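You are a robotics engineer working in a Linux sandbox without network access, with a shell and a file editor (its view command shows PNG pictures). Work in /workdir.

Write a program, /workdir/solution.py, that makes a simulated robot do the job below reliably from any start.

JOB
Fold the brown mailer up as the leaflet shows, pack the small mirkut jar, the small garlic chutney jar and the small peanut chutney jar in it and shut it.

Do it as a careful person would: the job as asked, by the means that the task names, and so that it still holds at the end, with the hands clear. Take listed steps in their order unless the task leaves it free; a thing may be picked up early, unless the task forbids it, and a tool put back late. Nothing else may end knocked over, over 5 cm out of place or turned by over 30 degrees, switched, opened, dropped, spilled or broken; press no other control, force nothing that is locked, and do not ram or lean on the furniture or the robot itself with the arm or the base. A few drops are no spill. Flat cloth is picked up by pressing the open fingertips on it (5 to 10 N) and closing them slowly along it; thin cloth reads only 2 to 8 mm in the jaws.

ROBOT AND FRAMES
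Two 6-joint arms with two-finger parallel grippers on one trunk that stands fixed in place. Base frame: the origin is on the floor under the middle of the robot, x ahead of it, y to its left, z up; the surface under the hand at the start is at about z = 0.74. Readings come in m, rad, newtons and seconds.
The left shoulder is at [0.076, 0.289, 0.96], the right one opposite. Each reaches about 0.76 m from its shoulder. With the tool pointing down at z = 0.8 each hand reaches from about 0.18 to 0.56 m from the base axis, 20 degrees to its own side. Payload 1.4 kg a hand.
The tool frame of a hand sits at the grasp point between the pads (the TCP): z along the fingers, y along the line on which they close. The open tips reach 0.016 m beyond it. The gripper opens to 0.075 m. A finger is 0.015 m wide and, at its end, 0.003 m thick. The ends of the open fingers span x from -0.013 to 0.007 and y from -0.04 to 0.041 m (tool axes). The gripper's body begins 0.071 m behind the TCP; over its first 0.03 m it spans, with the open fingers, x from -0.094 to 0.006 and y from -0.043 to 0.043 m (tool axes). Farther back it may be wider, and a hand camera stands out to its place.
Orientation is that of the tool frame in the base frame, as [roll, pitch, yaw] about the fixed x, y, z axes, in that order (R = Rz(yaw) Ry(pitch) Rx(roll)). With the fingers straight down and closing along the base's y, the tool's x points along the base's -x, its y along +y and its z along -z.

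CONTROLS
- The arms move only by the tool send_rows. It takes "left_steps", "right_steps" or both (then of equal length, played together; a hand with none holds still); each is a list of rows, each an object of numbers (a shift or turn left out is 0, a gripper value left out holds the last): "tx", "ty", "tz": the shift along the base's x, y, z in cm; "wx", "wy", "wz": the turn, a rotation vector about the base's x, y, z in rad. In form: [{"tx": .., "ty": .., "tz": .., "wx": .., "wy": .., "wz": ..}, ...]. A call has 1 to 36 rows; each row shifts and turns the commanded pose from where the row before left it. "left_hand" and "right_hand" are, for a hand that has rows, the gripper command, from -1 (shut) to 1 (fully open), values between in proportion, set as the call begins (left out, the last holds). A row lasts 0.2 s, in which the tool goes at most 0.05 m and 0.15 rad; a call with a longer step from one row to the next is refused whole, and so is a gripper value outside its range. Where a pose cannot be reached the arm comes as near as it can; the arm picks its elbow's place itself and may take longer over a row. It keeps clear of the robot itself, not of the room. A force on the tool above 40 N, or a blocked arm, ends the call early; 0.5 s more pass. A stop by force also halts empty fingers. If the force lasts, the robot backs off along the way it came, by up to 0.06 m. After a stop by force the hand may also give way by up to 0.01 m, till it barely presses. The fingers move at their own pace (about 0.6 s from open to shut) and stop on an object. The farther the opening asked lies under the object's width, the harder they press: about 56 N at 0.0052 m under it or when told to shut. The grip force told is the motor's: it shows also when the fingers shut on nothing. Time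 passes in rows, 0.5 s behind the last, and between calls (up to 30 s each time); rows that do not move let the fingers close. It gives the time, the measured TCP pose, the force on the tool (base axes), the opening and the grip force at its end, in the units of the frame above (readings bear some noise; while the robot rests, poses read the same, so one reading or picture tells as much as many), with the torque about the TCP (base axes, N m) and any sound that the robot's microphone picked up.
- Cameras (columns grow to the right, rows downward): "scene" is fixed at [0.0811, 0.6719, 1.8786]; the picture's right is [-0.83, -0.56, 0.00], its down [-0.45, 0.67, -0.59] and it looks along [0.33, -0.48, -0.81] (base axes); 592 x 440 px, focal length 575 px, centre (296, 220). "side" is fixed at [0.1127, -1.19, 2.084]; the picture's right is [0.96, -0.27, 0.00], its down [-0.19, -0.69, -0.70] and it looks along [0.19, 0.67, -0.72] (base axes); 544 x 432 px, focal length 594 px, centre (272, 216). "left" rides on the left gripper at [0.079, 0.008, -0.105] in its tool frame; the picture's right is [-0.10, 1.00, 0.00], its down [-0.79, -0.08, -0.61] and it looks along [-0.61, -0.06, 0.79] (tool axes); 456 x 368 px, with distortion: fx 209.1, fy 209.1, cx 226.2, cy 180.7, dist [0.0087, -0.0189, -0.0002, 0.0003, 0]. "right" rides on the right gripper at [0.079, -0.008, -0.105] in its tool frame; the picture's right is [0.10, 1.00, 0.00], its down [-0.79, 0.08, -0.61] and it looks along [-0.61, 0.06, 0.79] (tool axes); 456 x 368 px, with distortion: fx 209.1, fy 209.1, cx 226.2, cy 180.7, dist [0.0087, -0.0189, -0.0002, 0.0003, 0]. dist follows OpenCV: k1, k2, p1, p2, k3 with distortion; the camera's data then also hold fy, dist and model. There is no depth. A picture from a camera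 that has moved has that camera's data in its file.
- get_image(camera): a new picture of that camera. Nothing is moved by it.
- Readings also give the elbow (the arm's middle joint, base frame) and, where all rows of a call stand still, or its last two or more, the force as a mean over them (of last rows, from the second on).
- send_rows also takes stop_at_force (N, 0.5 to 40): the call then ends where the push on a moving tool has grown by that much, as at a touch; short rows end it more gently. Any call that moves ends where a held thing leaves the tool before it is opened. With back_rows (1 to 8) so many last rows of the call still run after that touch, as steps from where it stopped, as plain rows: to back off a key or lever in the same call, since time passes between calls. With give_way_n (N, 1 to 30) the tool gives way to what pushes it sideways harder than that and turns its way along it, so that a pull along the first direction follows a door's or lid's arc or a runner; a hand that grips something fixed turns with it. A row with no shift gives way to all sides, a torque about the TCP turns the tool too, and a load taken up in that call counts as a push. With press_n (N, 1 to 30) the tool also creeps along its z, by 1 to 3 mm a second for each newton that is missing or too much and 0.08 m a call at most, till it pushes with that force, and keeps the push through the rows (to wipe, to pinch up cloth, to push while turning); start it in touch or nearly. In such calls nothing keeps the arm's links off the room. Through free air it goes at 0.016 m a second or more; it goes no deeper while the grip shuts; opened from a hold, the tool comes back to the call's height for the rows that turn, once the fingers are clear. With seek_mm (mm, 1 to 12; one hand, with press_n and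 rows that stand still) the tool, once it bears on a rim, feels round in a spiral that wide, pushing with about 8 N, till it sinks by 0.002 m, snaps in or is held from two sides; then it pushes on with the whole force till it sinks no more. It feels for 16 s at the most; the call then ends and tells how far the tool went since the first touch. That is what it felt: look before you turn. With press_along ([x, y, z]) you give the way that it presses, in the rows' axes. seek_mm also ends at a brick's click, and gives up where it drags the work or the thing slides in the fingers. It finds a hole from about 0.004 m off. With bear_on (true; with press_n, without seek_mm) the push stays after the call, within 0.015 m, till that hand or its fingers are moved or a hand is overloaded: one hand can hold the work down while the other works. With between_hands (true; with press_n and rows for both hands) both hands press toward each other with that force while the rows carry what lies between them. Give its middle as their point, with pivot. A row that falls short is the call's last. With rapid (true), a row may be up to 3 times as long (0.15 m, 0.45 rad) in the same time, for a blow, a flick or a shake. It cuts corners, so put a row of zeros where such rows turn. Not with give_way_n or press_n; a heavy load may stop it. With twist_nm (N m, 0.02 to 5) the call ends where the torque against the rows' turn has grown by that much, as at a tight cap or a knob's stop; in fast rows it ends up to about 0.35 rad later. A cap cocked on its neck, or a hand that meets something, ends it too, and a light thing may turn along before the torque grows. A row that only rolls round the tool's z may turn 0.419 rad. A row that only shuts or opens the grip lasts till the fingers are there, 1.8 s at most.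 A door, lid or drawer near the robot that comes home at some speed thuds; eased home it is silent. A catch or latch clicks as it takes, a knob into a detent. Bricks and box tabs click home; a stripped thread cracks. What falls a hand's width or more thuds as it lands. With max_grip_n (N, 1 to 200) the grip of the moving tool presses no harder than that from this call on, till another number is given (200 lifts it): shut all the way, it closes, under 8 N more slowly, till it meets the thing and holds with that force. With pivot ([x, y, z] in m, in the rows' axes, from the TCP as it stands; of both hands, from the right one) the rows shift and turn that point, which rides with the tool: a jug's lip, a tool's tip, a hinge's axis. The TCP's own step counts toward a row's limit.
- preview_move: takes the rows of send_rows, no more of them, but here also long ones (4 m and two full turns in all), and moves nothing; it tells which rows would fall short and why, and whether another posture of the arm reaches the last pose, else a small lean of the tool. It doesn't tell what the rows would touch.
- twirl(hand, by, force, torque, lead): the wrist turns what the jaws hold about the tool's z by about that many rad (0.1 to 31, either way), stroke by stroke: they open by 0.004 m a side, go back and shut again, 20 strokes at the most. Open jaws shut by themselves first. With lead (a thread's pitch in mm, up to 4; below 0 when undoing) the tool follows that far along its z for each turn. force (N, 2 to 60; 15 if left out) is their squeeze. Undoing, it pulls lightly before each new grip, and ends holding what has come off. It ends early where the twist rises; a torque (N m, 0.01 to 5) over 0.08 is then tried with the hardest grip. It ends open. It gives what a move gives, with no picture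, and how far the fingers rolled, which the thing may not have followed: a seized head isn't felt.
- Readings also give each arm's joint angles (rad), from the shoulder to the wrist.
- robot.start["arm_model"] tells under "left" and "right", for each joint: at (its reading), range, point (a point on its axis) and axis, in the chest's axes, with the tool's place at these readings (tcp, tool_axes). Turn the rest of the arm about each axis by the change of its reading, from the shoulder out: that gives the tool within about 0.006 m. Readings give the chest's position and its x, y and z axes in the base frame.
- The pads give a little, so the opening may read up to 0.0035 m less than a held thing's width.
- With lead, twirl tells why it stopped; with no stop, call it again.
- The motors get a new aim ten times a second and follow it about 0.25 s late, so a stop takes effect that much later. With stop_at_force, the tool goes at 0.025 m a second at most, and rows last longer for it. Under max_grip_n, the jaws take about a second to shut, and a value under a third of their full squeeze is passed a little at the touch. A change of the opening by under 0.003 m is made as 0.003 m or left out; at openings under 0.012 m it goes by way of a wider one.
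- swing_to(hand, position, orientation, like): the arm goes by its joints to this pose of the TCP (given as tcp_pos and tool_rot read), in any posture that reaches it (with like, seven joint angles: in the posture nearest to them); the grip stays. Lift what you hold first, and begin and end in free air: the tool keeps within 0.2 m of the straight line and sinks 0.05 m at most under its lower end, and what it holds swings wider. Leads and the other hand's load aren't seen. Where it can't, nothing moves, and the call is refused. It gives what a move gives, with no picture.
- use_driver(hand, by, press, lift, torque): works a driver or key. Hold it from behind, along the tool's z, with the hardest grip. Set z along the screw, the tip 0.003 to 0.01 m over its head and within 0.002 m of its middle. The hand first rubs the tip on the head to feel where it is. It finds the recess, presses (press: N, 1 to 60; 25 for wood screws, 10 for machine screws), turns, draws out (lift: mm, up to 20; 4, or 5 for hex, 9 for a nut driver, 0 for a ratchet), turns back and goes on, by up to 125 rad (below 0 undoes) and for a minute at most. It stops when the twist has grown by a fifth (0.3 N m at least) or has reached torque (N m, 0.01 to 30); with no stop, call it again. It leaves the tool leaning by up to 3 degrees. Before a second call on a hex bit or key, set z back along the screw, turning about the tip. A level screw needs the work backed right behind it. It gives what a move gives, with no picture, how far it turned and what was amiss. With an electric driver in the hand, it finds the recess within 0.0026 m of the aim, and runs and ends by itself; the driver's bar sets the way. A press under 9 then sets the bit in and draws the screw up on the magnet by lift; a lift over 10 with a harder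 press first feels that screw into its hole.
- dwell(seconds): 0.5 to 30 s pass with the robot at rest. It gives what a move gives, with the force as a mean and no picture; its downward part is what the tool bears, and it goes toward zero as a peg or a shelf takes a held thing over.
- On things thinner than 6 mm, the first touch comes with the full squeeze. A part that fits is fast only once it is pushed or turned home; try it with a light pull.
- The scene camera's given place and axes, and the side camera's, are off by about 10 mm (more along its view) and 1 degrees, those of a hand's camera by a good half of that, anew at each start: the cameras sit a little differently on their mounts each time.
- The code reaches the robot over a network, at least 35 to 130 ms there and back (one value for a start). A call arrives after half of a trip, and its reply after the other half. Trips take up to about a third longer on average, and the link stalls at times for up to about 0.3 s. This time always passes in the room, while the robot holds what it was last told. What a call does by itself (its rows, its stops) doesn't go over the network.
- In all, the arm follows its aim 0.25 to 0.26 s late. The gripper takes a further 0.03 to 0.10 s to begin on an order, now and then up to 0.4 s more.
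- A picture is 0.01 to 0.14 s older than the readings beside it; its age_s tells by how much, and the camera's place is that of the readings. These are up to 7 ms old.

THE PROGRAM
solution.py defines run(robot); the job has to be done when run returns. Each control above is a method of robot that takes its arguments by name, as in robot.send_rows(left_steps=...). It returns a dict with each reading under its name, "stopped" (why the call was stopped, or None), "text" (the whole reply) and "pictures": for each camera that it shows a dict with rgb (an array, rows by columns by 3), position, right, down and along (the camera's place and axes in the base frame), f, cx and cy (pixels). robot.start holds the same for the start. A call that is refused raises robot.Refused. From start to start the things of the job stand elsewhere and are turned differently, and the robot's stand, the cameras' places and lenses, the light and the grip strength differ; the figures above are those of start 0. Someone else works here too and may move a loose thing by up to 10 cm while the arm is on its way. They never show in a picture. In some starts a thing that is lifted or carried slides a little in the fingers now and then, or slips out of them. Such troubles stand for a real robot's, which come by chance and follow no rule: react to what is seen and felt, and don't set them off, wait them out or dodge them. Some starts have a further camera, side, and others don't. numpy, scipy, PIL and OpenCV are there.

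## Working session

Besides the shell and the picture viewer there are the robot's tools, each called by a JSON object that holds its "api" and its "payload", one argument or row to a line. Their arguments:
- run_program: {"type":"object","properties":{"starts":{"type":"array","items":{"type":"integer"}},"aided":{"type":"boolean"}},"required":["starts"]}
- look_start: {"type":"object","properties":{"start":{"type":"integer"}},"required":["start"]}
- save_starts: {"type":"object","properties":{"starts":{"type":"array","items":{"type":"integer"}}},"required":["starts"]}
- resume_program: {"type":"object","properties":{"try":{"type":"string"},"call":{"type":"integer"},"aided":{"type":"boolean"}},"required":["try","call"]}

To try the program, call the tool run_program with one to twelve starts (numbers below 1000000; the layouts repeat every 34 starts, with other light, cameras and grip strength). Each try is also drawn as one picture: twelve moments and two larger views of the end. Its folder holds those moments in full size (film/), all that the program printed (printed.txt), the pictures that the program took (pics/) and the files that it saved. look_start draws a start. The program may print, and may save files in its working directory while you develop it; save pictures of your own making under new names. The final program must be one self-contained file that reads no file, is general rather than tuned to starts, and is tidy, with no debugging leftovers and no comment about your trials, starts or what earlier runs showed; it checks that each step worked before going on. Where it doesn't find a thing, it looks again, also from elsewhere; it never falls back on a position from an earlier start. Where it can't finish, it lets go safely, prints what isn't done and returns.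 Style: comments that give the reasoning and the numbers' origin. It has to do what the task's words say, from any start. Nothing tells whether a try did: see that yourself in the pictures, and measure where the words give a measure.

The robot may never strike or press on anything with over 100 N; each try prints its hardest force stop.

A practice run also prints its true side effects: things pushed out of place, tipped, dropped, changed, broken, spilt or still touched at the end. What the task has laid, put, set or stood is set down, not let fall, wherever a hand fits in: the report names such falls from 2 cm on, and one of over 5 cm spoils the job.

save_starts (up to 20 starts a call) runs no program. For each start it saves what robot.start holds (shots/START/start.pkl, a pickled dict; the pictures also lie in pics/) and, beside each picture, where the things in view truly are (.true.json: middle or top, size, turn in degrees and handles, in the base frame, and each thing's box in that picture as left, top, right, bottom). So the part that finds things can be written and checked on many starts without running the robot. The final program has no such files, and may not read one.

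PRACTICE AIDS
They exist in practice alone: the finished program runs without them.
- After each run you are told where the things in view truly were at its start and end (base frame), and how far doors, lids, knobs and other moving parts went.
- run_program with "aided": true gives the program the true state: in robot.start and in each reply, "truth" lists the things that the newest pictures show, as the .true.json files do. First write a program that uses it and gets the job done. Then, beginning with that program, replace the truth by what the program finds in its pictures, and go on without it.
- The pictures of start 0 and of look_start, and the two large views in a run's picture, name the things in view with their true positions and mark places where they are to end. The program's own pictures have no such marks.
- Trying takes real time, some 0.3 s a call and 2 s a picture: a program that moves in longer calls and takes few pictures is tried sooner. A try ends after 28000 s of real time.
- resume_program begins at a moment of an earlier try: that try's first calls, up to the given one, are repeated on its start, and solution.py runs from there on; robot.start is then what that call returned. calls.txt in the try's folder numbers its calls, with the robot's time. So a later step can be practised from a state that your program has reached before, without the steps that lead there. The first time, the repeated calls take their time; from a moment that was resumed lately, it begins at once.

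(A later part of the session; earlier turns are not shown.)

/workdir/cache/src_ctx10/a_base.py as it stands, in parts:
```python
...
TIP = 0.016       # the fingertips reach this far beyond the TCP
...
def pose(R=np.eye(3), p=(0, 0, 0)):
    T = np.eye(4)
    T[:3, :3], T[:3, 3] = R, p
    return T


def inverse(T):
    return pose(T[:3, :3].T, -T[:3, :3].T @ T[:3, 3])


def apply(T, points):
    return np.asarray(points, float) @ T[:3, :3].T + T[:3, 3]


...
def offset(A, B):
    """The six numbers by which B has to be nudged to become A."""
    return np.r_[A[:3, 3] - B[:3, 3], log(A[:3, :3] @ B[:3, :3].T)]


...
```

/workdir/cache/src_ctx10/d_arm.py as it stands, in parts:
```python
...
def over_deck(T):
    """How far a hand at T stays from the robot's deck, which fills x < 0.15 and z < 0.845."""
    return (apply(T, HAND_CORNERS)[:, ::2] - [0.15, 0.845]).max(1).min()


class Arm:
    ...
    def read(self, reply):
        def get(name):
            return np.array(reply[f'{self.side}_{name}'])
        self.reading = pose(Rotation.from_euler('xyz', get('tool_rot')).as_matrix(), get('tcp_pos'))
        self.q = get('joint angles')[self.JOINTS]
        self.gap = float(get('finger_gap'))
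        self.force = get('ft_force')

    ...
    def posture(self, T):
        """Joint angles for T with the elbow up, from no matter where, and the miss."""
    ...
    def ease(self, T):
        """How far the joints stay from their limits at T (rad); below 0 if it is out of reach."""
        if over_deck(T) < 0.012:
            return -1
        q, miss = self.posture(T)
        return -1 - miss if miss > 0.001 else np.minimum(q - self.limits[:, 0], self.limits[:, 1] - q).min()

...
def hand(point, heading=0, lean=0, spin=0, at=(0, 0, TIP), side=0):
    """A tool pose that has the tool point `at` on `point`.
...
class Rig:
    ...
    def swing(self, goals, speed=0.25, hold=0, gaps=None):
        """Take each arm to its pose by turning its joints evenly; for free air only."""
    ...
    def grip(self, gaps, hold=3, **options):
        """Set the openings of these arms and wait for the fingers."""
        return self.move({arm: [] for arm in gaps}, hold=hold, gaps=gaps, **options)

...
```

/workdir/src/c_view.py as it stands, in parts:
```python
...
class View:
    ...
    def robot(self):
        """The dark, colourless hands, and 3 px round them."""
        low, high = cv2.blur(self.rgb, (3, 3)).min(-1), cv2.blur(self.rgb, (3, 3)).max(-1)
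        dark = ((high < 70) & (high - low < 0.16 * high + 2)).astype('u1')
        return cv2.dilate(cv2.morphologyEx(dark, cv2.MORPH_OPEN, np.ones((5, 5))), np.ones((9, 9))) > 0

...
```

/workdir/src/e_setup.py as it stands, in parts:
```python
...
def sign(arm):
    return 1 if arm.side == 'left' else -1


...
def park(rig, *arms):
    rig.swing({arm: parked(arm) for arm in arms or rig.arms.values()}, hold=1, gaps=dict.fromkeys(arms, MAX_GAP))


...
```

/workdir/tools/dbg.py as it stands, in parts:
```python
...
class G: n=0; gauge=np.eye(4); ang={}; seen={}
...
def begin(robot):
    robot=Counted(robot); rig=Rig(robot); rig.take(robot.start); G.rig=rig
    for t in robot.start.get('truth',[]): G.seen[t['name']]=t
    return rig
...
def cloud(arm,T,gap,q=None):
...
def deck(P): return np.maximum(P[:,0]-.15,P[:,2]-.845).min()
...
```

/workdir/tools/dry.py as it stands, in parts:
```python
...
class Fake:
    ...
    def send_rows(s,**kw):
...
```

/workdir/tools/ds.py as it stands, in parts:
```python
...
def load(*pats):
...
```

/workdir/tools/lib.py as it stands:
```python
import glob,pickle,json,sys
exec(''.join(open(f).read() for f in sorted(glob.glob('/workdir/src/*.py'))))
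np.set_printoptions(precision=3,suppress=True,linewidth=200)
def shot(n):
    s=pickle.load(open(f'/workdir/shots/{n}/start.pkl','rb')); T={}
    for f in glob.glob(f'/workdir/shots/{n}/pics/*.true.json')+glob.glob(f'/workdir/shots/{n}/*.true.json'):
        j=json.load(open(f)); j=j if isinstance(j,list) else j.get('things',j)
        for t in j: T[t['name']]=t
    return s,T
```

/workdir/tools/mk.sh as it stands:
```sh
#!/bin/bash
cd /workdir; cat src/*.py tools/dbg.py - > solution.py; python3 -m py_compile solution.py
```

```bash
cd /workdir; python3 tools/lg.py 073_start37 '== fold_side_right' 'LOC \[861' | cut -c1-150 | sed 's/(4[12].,1[123].,0) y[0-9] //; s/ [lr][fb]e[=~][89].//g' | grep -v 'drag\|held\|slid\|mailer\|down: (3'
```

```text
##### 073_start37

== fold_side_right_outer call 285
LOC [566] recentre: (418,119,2)
[581] a14: F=88 B=86 rT=23 rI=22 L~3
[585] swept: F=87 B=85 rO=84 rT=22 rI=17 L=3 r tip[-5 -56 128] lag[-0 2 -3] E[0 1 -1] g51.3
[587] free: F=87 B=85 rO~84 rT=11 rI=9 L=3
[591] down: F=86 B=84 rO=90 rT=72 rI=22 L~3 r tip[35 -73 72] lag[-13 -7 -43] E[4 2 -10] g51.6
[593] 34: F=86 B=84 rO=91 rT=77 rI=20 L~3 r tip[42 -81 71] lag[-16 -10 -51] E[5 2 -11 ] g33.5
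[598] low: F=86 B=84 rO=91 rT=80 rI=18 L~3 r tip[56 -84 72] lag[-24 -5 -50] E[3 3 -13] g23.2
[600] drawn: F=86 B=84 rO=90 rT=71 rI=10 L~3 r tip[66 -85 79] lag[-15 3 -16] E[-1 1 -2] g0.0
[602] squeezed: F=86 B=84 rO=90 rT=71 rI=10 L~3 r tip[66 -85 79] lag[-15 3 -16] E[-1 1 -2] g0.0
 STOP stopped in row 13 (right hand): the arm was blocked (hand on something outside)
BLOCKED a hand was stopped: stopped in row 13 (right hand): the arm was blocked (hand on something outside)
LOC [616] fold_side right outer: (374,142,-10) B74 rO51 rT50>18 rI9>45
LOC [620] fold_side right outer: (374,142,-10) rO51 rT50>20 rI9>44
LOC [651] recentre: (417,125,3) rO40 rT50>16 rI9>46
[666] down: F=87 B=75 rO=90 rT=53 rI=85 r tip[22 -75 31] lag[0 -5 -2] E[0 -0 -0] g51.3
[670] 34: F=87 B=76 rO=89 rT=44 rI=109 r tip[26 -84 30 ] lag[-1 -8 -10] E[1 -0 -2] g32.1
[677] low: F=87 B=78 rO=90 rT=48 rI=112 r tip[30 -86 30] lag[2 -3 -8] E[5 1 -6] g24.6
[680] drawn: F=87 B=78 rO=90 rT=50 rI=112 r tip[32 -87 33] lag[20 5 30] E[-0 -1 5] g22.7
[682] squeezed: F=87 B=79 rO=90 rT=56 rI=123 r tip[32 -93 33] lag[20 11 30] E[-0 -0 5] g8.1
[687] press 20: F=87 B=81 rO=90 rT=60 rI=120 r tip[29 -95 18] lag[-64 -58 -82] E[-4 -3 -9] g8.9
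[689] squeezed: F=87 B=81 rO=90 rT=60 rI=120 r tip[29 -95 18] lag[-64 -58 -82] E[-4 -3 -9] g8.4
[691] loose: F=87 B=82 rO=90 rT=69 rI=106 r tip[28 -93 17] lag[-64 -60 -80] E[-4 -4 -9] g14.3
[695] squeezed: F=86 B=82 rO=90 rT=69 rI=111 r tip[33 -94 22] lag[-1 -1 -3] E[0 0 -1] g8.4
[700] press 24: F=86 B=82 rO=90 rT=72 rI=108 r tip[27 -96 15] lag[-78 -70 -91] E[-6 -4 -9 ] g8.9
[702] squeezed: F=86 B=83 rO=90 rT=72 rI=108 r tip[27 -96 14 ] lag[-77 -69 -90] E[-6 -4 -9] g8.4
 extra {'heard': 'click, click'}
[703] loose: F=88 B=83 rO=90 rT=83 rI=97 r tip[26 -95 13] lag[-77 -70 -89] E[-6 -5 -9] g14.3
LOC [713] fold_side right outer: (421,128,3) B87 rfe90>85 rbe90>85 rO90 rT84>96 rI95>90
== fold_side_left_outer call 405
[731] a14: F=88 B=88 rO=90 rT=84 rI=95 lT=9 lI=9
[735] swept: F=88 B=88 rO=90 rT=84 rI=95 lT~9 lI~9 l tip[-16 54 120 ] lag[11 -1 5] E[1 -0 0] g51.6
[737] free: F=88 B=88 rO=90 rT=84 rI=95 lT=4 lI=8
[741] down: F=90 B=91 lfe=70 lbe=62 rO=90 rT=84 rI=95 lT=4 lI~8 l tip[24 94 34] lag[-3 -15 -4] E[0 -3 -2] g51.6
[743] 34: F=90 B=91 rO=90 rT=84 rI=95 lT=4 lI~8 l tip[13 90 14] lag[11 -0 7] E[1 0 0] g32.7
[746] low: F=91 B=91 rO=90 rT=84 rI=95 lT=4 lI~8 l tip[31 89 22] lag[1 -0 0] E[3 -0 -2] g24.0
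[750] drawn: F=91 B=90 rO=90 rT=84 rI=95 lT=4 lI~8 l tip[29 96 29] lag[28 -7 28] E[-0 -0 5] g2.7
[752] squeezed: F=91 B=90 rO=90 rT=84 rI=95 lT=4 lI~8 l tip[29 96 29] lag[28 -8 28] E[-0 -0 5] g2.2
[756] press 20: F=91 B=91 rO=90 rT=84 rI=95 lT=4 lI~8 l tip[27 98 15] lag[-74 21 -53] E[-10 2 -0 ] g2.7
[758] squeezed: F=91 B=91 rO=90 rT=84 rI=95 lT=4 lI~8 l tip[27 99 15] lag[-74 20 -53 ] E[-10 2 -0 ] g2.2
[760] loose: F=91 B=91 rO=90 rT=84 rI=95 lT=4 lI~8 l tip[25 94 14] lag[-73 25 -52] E[-9 2 0] g14.0
[764] squeezed: F=91 B=91 rO=90 rT=84 rI=95 lT=4 lI~8 l tip[28 97 17 ] lag[4 -2 2 ] E[1 -0 -0] g2.2
[768] press 24: F=91 B=91 rO=90 rT=84 rI=95 lT=4 lI~8 l tip[20 100 9] lag[-85 24 -55] E[-12 2 2] g2.7
[769] squeezed: F=91 B=91 rO=90 rT=84 rI=95 lT=4 lI~8 l tip[20 100 8] lag[-85 24 -55] E[-12 2 2] g2.2
[771] loose: F=91 B=91 rO=90 rT=84 rI=95 lT=4 lI~8 l tip[20 94 9 ] lag[-85 30 -55] E[-12 3 2] g14.0
[775] squeezed: F=91 B=91 rO=90 rT=84 rI=95 lT=4 lI~8 l tip[28 96 17 ] lag[4 -1 2 ] E[1 -0 -0] g2.2
[780] press 26: F=91 B=91 rO=90 rT=84 rI=95 lT=4 lI~8 l tip[20 100 8] lag[-93 26 -58] E[-13 2 3] g2.7
[781] squeezed: F=91 B=91 rO=90 rT=84 rI=95 lT=4 lI~8 l tip[20 100 8] lag[-93 26 -58] E[-13 2 3] g2.2
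[783] loose: F=91 B=91 rO=90 rT=84 rI=95 lT=4 lI~8 l tip[20 94 8] lag[-94 33 -58] E[-14 4 4] g14.0
[787] squeezed: F=91 B=91 rO=90 rT=84 rI=95 lT=4 lI~8 l tip[28 97 17] lag[4 -2 2] E[1 -0 -1] g2.2
[792] press 26: F=91 B=91 rO=90 rT=84 rI=95 lT=4 lI~8 l tip[20 100 9] lag[-94 26 -59] E[-14 2 3 ] g2.7
[793] squeezed: F=91 B=91 rO=90 rT=84 rI=95 lT=4 lI~8 l tip[21 100 9] lag[-95 26 -59] E[-14 2 3] g2.2
[795] loose: F=91 B=91 rO=90 rT=84 rI=95 lT=4 lI~8 l tip[20 94 9] lag[-93 32 -59] E[-14 4 4] g14.0
LOC [806] fold_side left outer: (426,131,0) B91 rT84>90 rI95>90 lO0 lT4 lI8>3
[824] a14: F=91 B=91 rO=90 rT=84 rI=95 lT=14 lI=23
[828] swept: F=90 B=90 rO=90 rT=84 rI=95 lT=15 lI=19 l tip[-16 55 120] lag[11 -2 5] E[1 -1 0] g51.0
[830] free: F=90 B=90 rO=90 rT=84 rI=95 lT=8 lI=11
[834] down: F~90 B=90 rO=90 rT=84 rI=95 lO=90 lT=98 lI=37 l tip[18 75 31] lag[2 3 -1] E[1 0 -1] g51.0
[835] 34: F~90 B=90 rO=90 rT=84 rI=95 lO=90 lT=98 lI=59 l tip[21 85 20] lag[4 5 2] E[1 1 -0] g32.7
[840] low: F~90 B=90 rO=90 rT=84 rI=95 lO=89 lT=90 lI=75 l tip[22 88 20] lag[10 1 2] E[6 0 -6] g24.3
[843] drawn: F~90 B=90 rO=90 rT=84 rI=95 lO=89 lT=74 lI=99 l tip[23 92 27] lag[34 -3 31 ] E[1 1 5] g15.1
[845] squeezed: F~90 B=90 rO=90 rT=84 rI=95 lO=90 lT=78 lI=103 l tip[23 96 27] lag[34 -7 31] E[1 -0 5] g8.9
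 extra {'heard': 'click, click'}
[850] press 20: F~90 B=90 rO=90 rT=84 rI=95 lO=90 lT=89 lI=91 l tip[18 99 14] lag[-69 16 -54] E[-5 1 -5] g9
[852] loose: F~90 B=90 rO=90 rT=84 rI=95 lO=90 lT=89 lI=90 l tip[19 97 14] lag[-69 18 -54] E[-5 1 -5] g14.3
LOC [861] fold_side left outer: (427,132,0) lfe90>79 lbe90>84 rT84>90 rI95>90 lO90 lT89>100 lI90
```

```bash
cd /workdir
tools/mk.sh <<'E'
def run(robot):
    rig=begin(robot); G.check=False; rng=np.random.default_rng(0); out=[]
    def row(s): return dict(zip(('tx','ty','tz','wx','wy','wz'),(s*[100,100,100,1,1,1]).tolist()))
    for arm in (rig.left,rig.right):
        park(rig); s=sign(arm); rig.swing({arm:hand((.42,s*.1,.86),0,20)}); n=0
        while n<110:
            y=rng.uniform(-.02,.24) if s>0 else rng.uniform(-.1,.2); z=rng.uniform(.72,.86)
            a=(rng.uniform(-35,35)-s*rng.choice([0,0,40]),rng.uniform(0,65),rng.choice([0,0,0,90,-90])+rng.uniform(-15,15),(0,0,TIP),rng.uniform(-25,25))
            Ts=[hand((x,y,z),*a) for x in np.linspace(.46,.22,31)]
            if arm.ease(Ts[0])<.05: continue
            P=[arm.command]+Ts; r=robot.preview_move(**{arm.side+'_steps':[row(offset(b,a_)) for a_,b in zip(P,P[1:])]}); n+=1
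            out.append((arm.side,Ts,r['text']))
    pickle.dump(out,open('probe.pkl','wb')); print(out[0][2][:400])
    park(rig); arm=rig.left; A=hand((.42,.2,.8),0,50); rig.swing({arm:A}); rig.grip({arm:.03}); p0=arm.reading.copy()
    def go(rows):
        r=robot.send_rows(left_steps=rows); arm.read(r); print(offset(arm.reading,p0)*[1e3,1e3,1e3,57,57,57],r['stopped'],{k:v for k,v in r.items() if 'reach' in k})
    go([{'tx':-1}]*10); go([{'tx':1}]*10); go([{'tx':-1}]*10+[{'tx':1}]*10); go([{}]*3)
    print('\n'*1500)
E
```

```text
(no output)
```

{"api": "run_program", "payload": {
  "starts": [0],
  "aided": true
}}

```text
start 0: the program ran to its end; ended at 49 s after 231 calls; force stops 0; side effects: none; picture: runs/074_start0/film.png
truly, at the start (base frame, m): brown mailer middle [0.384, 0.118, 0.741], turned -84.0 degrees; small mirkut jar middle [0.551, -0.104, 0.766], turned -152.0 degrees; brown mailer inside top [0.388, 0.118, 0.743], turned -84.0 degrees; small garlic chutney jar middle [0.563, -0.185, 0.766], turned -152.0 degrees; small peanut chutney jar middle [0.575, -0.266, 0.766], turned -152.0 degrees; brown mailer front wall middle [0.295, 0.108, 0.741], turned to 0.0 degrees (shut 90.0, open 0.0); brown mailer right front ear middle [0.309, -0.011, 0.741], turned to -0.0 degrees (shut 90.0, open 0.0); brown mailer right outer wall middle [0.398, -0.014, 0.741], turned to -0.0 degrees (shut 90.0, open 0.0); brown mailer left front ear middle [0.283, 0.228, 0.741], turned to -0.0 degrees (shut 90.0, open 0.0); brown mailer right wall top middle [0.402, -0.05, 0.741], turned to 0.0 degrees (shut 90.0, open 0.0); brown mailer back wall middle [0.474, 0.127, 0.741], turned to -0.0 degrees (shut 90.0, open 0.0); brown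 mailer left outer wall middle [0.37, 0.249, 0.741], turned to -0.0 degrees (shut 90.0, open 0.0); brown mailer right back ear middle [0.485, 0.008, 0.741], turned to 0.0 degrees (shut 90.0, open 0.0); rice tin middle [0.365, -0.585, 0.762], turned -90.0 degrees; brown mailer right inner wall middle [0.406, -0.086, 0.741], turned to 0.0 degrees (shut 90.0, open 0.0); brown mailer left wall top middle [0.366, 0.286, 0.741], turned to 0.0 degrees (shut 90.0, open 0.0)
truly, at the end (base frame, m): brown mailer middle [0.384, 0.118, 0.741], turned -84.0 degrees; small mirkut jar middle [0.551, -0.104, 0.766], turned -152.0 degrees; brown mailer inside top [0.388, 0.118, 0.743], turned -84.0 degrees; small garlic chutney jar middle [0.563, -0.185, 0.766], turned -152.0 degrees; small peanut chutney jar middle [0.575, -0.266, 0.766], turned -152.0 degrees; brown mailer left back ear middle [0.459, 0.246, 0.741], turned to 0.0 degrees (shut 90.0, open 0.0); brown mailer left outer wall middle [0.37, 0.249, 0.741], turned to -0.0 degrees (shut 90.0, open 0.0); brown mailer back wall middle [0.474, 0.127, 0.741], turned to -0.0 degrees (shut 90.0, open 0.0); brown mailer left wall top middle [0.366, 0.286, 0.741], turned to 0.0 degrees (shut 90.0, open 0.0); brown mailer left inner wall middle [0.362, 0.322, 0.741], turned to 0.0 degrees (shut 90.0, open 0.0); brown mailer left front ear middle [0.283, 0.228, 0.741], turned to -0.0 degrees (shut 90.0, open 0.0); brown mailer left lid wing middle [0.55, 0.248, 0.741], turned to 0.0 degrees (shut 90.0, open 0.0); brown mailer front wall middle [0.295, 0.108, 0.741], turned to 0.0 degrees (shut 90.0, open 0.0); brown mailer lid middle [0.562, 0.137, 0.741], turned to -0.0 degrees (shut 90.0, open 0.0); brown mailer right back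 ear middle [0.485, 0.008, 0.741], turned to 0.0 degrees (shut 90.0, open 0.0); brown mailer right outer wall middle [0.398, -0.014, 0.741], turned to -0.0 degrees (shut 90.0, open 0.0)
truly, parts that move: brown mailer front wall turns from 90 (shut) to 0 (open) degrees: 0 at the start, 0 to 0 on the way, 0 at the end; brown mailer right front ear turns from 90 (shut) to 0 (open) degrees: -0 at the start, -0 to -0 on the way, -0 at the end; brown mailer right outer wall turns from 90 (shut) to 0 (open) degrees: -0 at the start, -0 to -0 on the way, -0 at the end; brown mailer left front ear turns from 90 (shut) to 0 (open) degrees: -0 at the start, -0 to -0 on the way, -0 at the end; brown mailer right wall top turns from 90 (shut) to 0 (open) degrees: 0 at the start, 0 to 0 on the way, 0 at the end; brown mailer back wall turns from 90 (shut) to 0 (open) degrees: -0 at the start, -0 to -0 on the way, -0 at the end; brown mailer left outer wall turns from 90 (shut) to 0 (open) degrees: -0 at the start, -0 to -0 on the way, -0 at the end; brown mailer right back ear turns from 90 (shut) to 0 (open) degrees: 0 at the start, 0 to 0 on the way, 0 at the end
left hand would fall short: row 21, 22, 23, 24, 25, 26, 27, 28, 29, 30, 31 (row 21: the arm would meet the robot's body; short by 0.004 m and 0.0 rad; no clear posture reaches the last pose from here)
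[-80.7   0.1  -0.6  -0.2  -0.3  -0.3] None {'left hand out of reach, approached as far as the arm can': "row 9 (row 9: the arm would meet the robot's body; short by 0.007 m and 0.0 rad)"}
[16.5  0.1 -1.3 -0.1 -0.2  0.2] None {}
[16.6  0.6 -1.7 -0.1 -0.2  0.2] None {}
[17.   0.4 -1.2 -0.1 -0.3  0.3] None {}
```

```bash
cd /workdir; cat > /tmp/p.py <<'E'
exec(open('/workdir/tools/off.py').read())
P=pickle.load(open('/workdir/runs/074_start0/probe.pkl','rb')); rows=[]; import collections; C=collections.Counter()
for side,Ts,text in P:
    m=re.search(r'\(row (\d+): ([^;]*); short by ([\d.]+)',text)
    C[m.group(2) if m else 'ok']+=1
    if m and 'body' in m.group(2) and int(m.group(1))>1:
        k=int(m.group(1))-1; T=pose(p=X*float(m.group(3)))@Ts[k]; arm=rig.arms[side]; q,miss=arm.posture(T)
        cl=cloud(arm,T,.075,q); d=np.maximum(cl[:,0]-.15,cl[:,2]-.845); i=d.argmin()
        rows.append((side,T,q,d[i],cl[i],apply(inverse(T),cl[i]),over_deck(T)))
print(C)
pickle.dump(rows,open('/workdir/cache/deck.pkl','wb'))
rows.sort(key=lambda r:r[3])
for r in rows[::5]+rows[-3:]: print(r[0][0],f"{r[3]*1e3:.0f} {r[6]*1e3:.0f}",(r[4]*1e3).round(),(r[5]*1e3).round(),'tip',(r[1][:3,3]*1e3).round())
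E
python3 /tmp/p.py
```

```text
Counter({"the arm would meet the robot's body": 157, 'ok': 48, 'joint 3 at its end (1 is at the shoulder)': 6, 'joint 6 at its end (1 is at the shoulder)': 6, 'joint 4 at its end (1 is at the shoulder)': 2, 'joint 3, 4 at its end (1 is at the shoulder)': 1})
l -25 -25 [125. 148. 763.] [  98.  -20. -124.] tip [282. 127. 746.]
r -15 -15 [ 135. -119.  767.] [  98.   20. -124.] tip [283. -61. 771.]
r -9 -9 [141.  80. 746.] [  98.  -20. -124.] tip [293.  46. 778.]
r -3 -3 [147.  81. 763.] [  98.   20. -124.] tip [306.  71. 776.]
l 2 5 [152. 230. 845.] [  98.  -20. -106.] tip [267. 190. 766.]
r 3 8 [153. -15. 847.] [  98.   20. -118.] tip [258.  46. 750.]
l 4 4 [154. 328. 808.] [  98.  -20. -124.] tip [269. 244. 737.]
r 5 5 [155. -41. 809.] [ -94.   44. -100.] tip [284.  19. 785.]
l 7 7 [157. 199. 799.] [  98.  -20. -124.] tip [298. 220. 729.]
r 7 7 [157. 154. 733.] [  98.  -20. -124.] tip [313. 161. 766.]
r 8 16 [158. 156. 853.] [ -55.   34. -189.] tip [322. 188. 744.]
r 9 11 [ 159. -133.  854.] [  98.  -20. -112.] tip [274. -95. 764.]
r 10 10 [160. 116. 855.] [  98.   20. -124.] tip [314. 156. 852.]
r 11 11 [161.  45. 821.] [  98.   20. -124.] tip [316.  80. 814.]
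r 11 10 [161. 111. 835.] [ -94.   44. -100.] tip [287. 163. 787.]
r 12 12 [162.  14. 793.] [  98.   20. -124.] tip [320.  31. 807.]
r 13 16 [163.  23. 857.] [  98.   20. -120.] tip [295.  57. 781.]
r 14 25 [164. -73. 832.] [  8.  62. -64.] tip [250. -84. 814.]
l 14 23 [164.  63. 820.] [  8. -61. -64.] tip [237.  94. 779.]
r 14 16 [164.  80. 821.] [  8.  61. -64.] tip [246.  98. 790.]
r 15 21 [165.  84. 825.] [  8.  61. -64.] tip [242. 105. 786.]
l 15 30 [165.  83. 859.] [-94. -62. -64.] tip [251. 141. 782.]
r 15 33 [165. -83. 858.] [-26.  61. -64.] tip [248. -82. 816.]
l 16 16 [166.  19. 841.] [  98.  -20. -124.] tip [309.  37. 774.]
l 16 16 [123. 256. 861.] [ 98.  20. -96.] tip [245. 190. 853.]
l 16 16 [166.  40. 848.] [  98.   20. -124.] tip [310.  92. 803.]
r 16 16 [166.  62. 856.] [  98.  -20. -124.] tip [285.  -4. 772.]
l 16 17 [166. 124. 810.] [-94. -62. -64.] tip [267. 205. 806.]
r 17 17 [ 167. -115.  841.] [  98.   20. -124.] tip [300. -88. 758.]
l 17 39 [167.  55. 862.] [-78. -57. -52.] tip [273.  60. 836.]
r 18 18 [168. -36. 862.] [  98.   20. -124.] tip [303. -25. 778.]
r 21 47 [ 171. -117.  854.] [ -28.   20. -254.] tip [403. -77. 751.]
r 20 20 [170.   8. 843.] [  98.  -20. -124.] tip [310. -60. 809.]
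r 21 47 [ 171. -117.  854.] [ -28.   20. -254.] tip [403. -77. 751.]
r 25 55 [ 175. -166.  834.] [ -36.   32. -260.] tip [412. -95. 743.]
```

```bash
cd /workdir && wc -l src/*.py && cat tools/mk.sh && cat src/a_base.py src/b_mailer.py
```

```text
  105 src/a_base.py
  100 src/b_mailer.py
  388 src/c_view.py
  338 src/d_arm.py
  277 src/e_setup.py
  473 src/f_fold.py
  162 src/g_job.py
 1843 total
#!/bin/bash
cd /workdir; cat src/*.py tools/dbg.py - > solution.py; python3 -m py_compile solution.py
"""Fold a flat roll-end mailer, pack three jars in it and shut it.

Lengths are in metres unless a name or comment says mm; angles that describe the
mailer or the lean of a hand are in degrees. Poses are 4 x 4 matrices.
"""
import re

import cv2
import numpy as np
from scipy.optimize import least_squares
from scipy.spatial.transform import Rotation

X, Y, Z = np.eye(3)
TABLE = 0.74      # height of the work surface
ROW = 0.2         # seconds that a row of send_rows lasts
MAX_GAP = 0.075   # the gripper's full opening
TIP = 0.016       # the fingertips reach this far beyond the TCP


class Unfinished(Exception):
    """A step could not be done; the text says which."""


class Blocked(Unfinished):
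    """A motion could not be made or was cut short."""


# ---------------------------------------------------------------- geometry

def unit(v):
    v = np.asarray(v, float)
    return v / np.linalg.norm(v, axis=-1, keepdims=True)


def exp(w):
    """Rotation matrix of a rotation vector."""
    return cv2.Rodrigues(np.asarray(w, float))[0]


def log(R):
    """Rotation vector of a rotation matrix."""
    return Rotation.from_matrix(R[:3, :3]).as_rotvec()


def turn(axis, degrees):
    return exp(np.asarray(axis, float) * np.radians(degrees))


def pose(R=np.eye(3), p=(0, 0, 0)):
    T = np.eye(4)
    T[:3, :3], T[:3, 3] = R, p
    return T


def inverse(T):
    return pose(T[:3, :3].T, -T[:3, :3].T @ T[:3, 3])


def apply(T, points):
    return np.asarray(points, float) @ T[:3, :3].T + T[:3, 3]


def about(point, R):
    """The motion that turns by R about a point."""
    return pose(R, point - R @ point)


def nudged(T, x):
    """T shifted by x[:3] and turned in place by x[3:]."""
    return pose(exp(x[3:6]) @ T[:3, :3], T[:3, 3] + x[:3])


def offset(A, B):
    """The six numbers by which B has to be nudged to become A."""
    return np.r_[A[:3, 3] - B[:3, 3], log(A[:3, :3] @ B[:3, :3].T)]


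def on_table(x, y, yaw):
    return pose(turn(Z, yaw), (x, y, TABLE))


def yaw_of(T):
    return np.degrees(np.arctan2(T[1, 0], T[0, 0]))


def mm(*v):
    return np.array(v, float) / 1000


def cs(degrees):
    return np.cos(np.radians(degrees)), np.sin(np.radians(degrees))


def raised(T, height):
    return pose(p=mm(0, 0, height)) @ T


def ramp(v, low, high):
    return np.clip((v - low) / (high - low), 0, 1)


def jacobian(f, x, r):
    return np.column_stack([(f(x + 1e-5 * e) - r) / 1e-5 for e in np.eye(len(x))])


# ---------------------------------------------------------------- the mailer
# The mailer's frame has its origin under the middle of the bottom panel, x toward the
# lid, y to the left. All figures are the die-cut's dimensions in mm, as it lies flat.

CARD = 0.003  # thickness


class Panel:
    def __init__(self, parent, crease, outward, outline):
        self.parent = parent
        self.crease = mm(*crease, 1.5)       # creases run in the card's middle plane
        self.outward = np.asarray(outward, float)
        self.axis = np.cross(outward, Z)     # a positive angle folds the panel up
        self.outline = np.array([mm(x, y, 1.5) for x, y in outline])


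def cut_panels():
    def whole(half):
        return half + [(x, -y) for x, y in half[::-1]]

    panels = {
        'bottom': Panel(None, (0, 0), X, whole([(-56.5, 98.2), (56.5, 98.2)])),
        'front': Panel('bottom', (-56.5, 0), -X,
                       whole([(-113, 4), (-116, 8), (-123.5, 11.5), (-123.5, 95), (-56.5, 95)])),
        'back': Panel('bottom', (56.5, 0), X, whole([(56.5, 95), (123.5, 95)])),
        'lid': Panel('back', (123.5, 0), X, whole([(123.5, 87.7), (234, 87.7)])),
        'tuck': Panel('lid', (234, 0), X, whole([(234, 83), (276, 83), (285, 80), (292.5, 73.5), (296, 63)])),
    }
    ear = [(60.5, 95), (60.5, 144), (64, 147.5), (106, 147.5), (119.8, 123), (121.7, 95)]
    wing = [(127, 87.7), (131, 104), (140, 119), (155, 133), (174, 145.5), (208, 145.5), (228, 87.7)]
    for side, s in (('left', 1), ('right', -1)):
        for name, parent, crease, outline in (
                ('front ear', 'front', 95, [(-x, y) for x, y in ear]),
                ('back ear', 'back', 95, ear),
                ('outer', 'bottom', 98.2, [(-58, 98.2), (-58, 165.5), (58, 165.5), (58, 98.2)]),
                ('rim', side + ' outer', 165.3, [(-54, 165.3), (-54, 172), (54, 172), (54, 165.3)]),
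                ('inner', side + ' rim', 172, [(-54, 172), (-51, 237), (51, 237), (54, 172)]),
                ('wing', 'lid', 87.7, wing)):
            panels[f'{side} {name}'] = Panel(parent, (0, s * crease), s * Y, [(x, s * y) for x, y in outline])
    return panels


PANELS = cut_panels()


def fold(angles):
    """For each panel, the motion from its flat place to its folded one."""
    # The angle of the bottom is its tilt: a half-folded mailer may lie on its back wall.
    frames = {'bottom': about(PANELS['back'].crease, turn(Y, angles.get('bottom', 0)))}
    for name, panel in PANELS.items():
        if panel.parent:
            frames[name] = frames[panel.parent] @ about(panel.crease, turn(panel.axis, angles.get(name, 0)))
    return frames


def faces(box, angles):
    """The mailer's panels as polygons in the room."""
    frames = fold(angles)
    return [apply(box @ frames[name], panel.outline) for name, panel in PANELS.items()]


def panel_map():
    """The flat blank at one cell a mm, from -300 mm on: the number of the panel there, or -1."""
    canvas = np.full((600, 600), -1, 'i')
    for number, panel in enumerate(PANELS.values()):
        cv2.fillPoly(canvas, [np.round(16000 * panel.outline[:, :2] + 4800).astype('i')], number, shift=4)
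    return canvas


PANEL_MAP = panel_map()


def panel_at(points):
    i, j = np.clip(1000 * np.moveaxis(points[..., :2], -1, 0) + 300.5, 0, 599).astype('i')
    return PANEL_MAP[j, i]


class Borders:
    """Points along the borders of the flat blank's panels, each standing for `lengths` of border."""

    def __init__(self, step=0.005):
        rows = []
        for number, panel in enumerate(PANELS.values()):
            sense = np.sign(cv2.contourArea(panel.outline[:, :2].astype('f'), True))
            for a, b in zip(panel.outline, np.roll(panel.outline, -1, 0)):
                n = max(1, int(np.linalg.norm(b - a) / step))
                normal = sense * unit(np.cross(b - a, Z))
                for t in (np.arange(n) + 0.5) / n:
                    point = a + t * (b - a)
                    near, far = panel_at(point + np.outer((0.0015, 0.006), normal))
                    if near < number:  # a crease belongs to the panel that it carries
                        # Slits narrower than 6 mm show no clean table colour.
                        rows.append((point, normal, (b - a) / n, number, near >= 0, max(near, far) < 0))
        self.points, self.normals, self.pieces, self.owners, self.creases, self.open = map(np.array, zip(*rows))


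BORDERS = Borders()
EDGE_POINTS, EDGE_NORMALS = BORDERS.points[BORDERS.open], BORDERS.normals[BORDERS.open]
```

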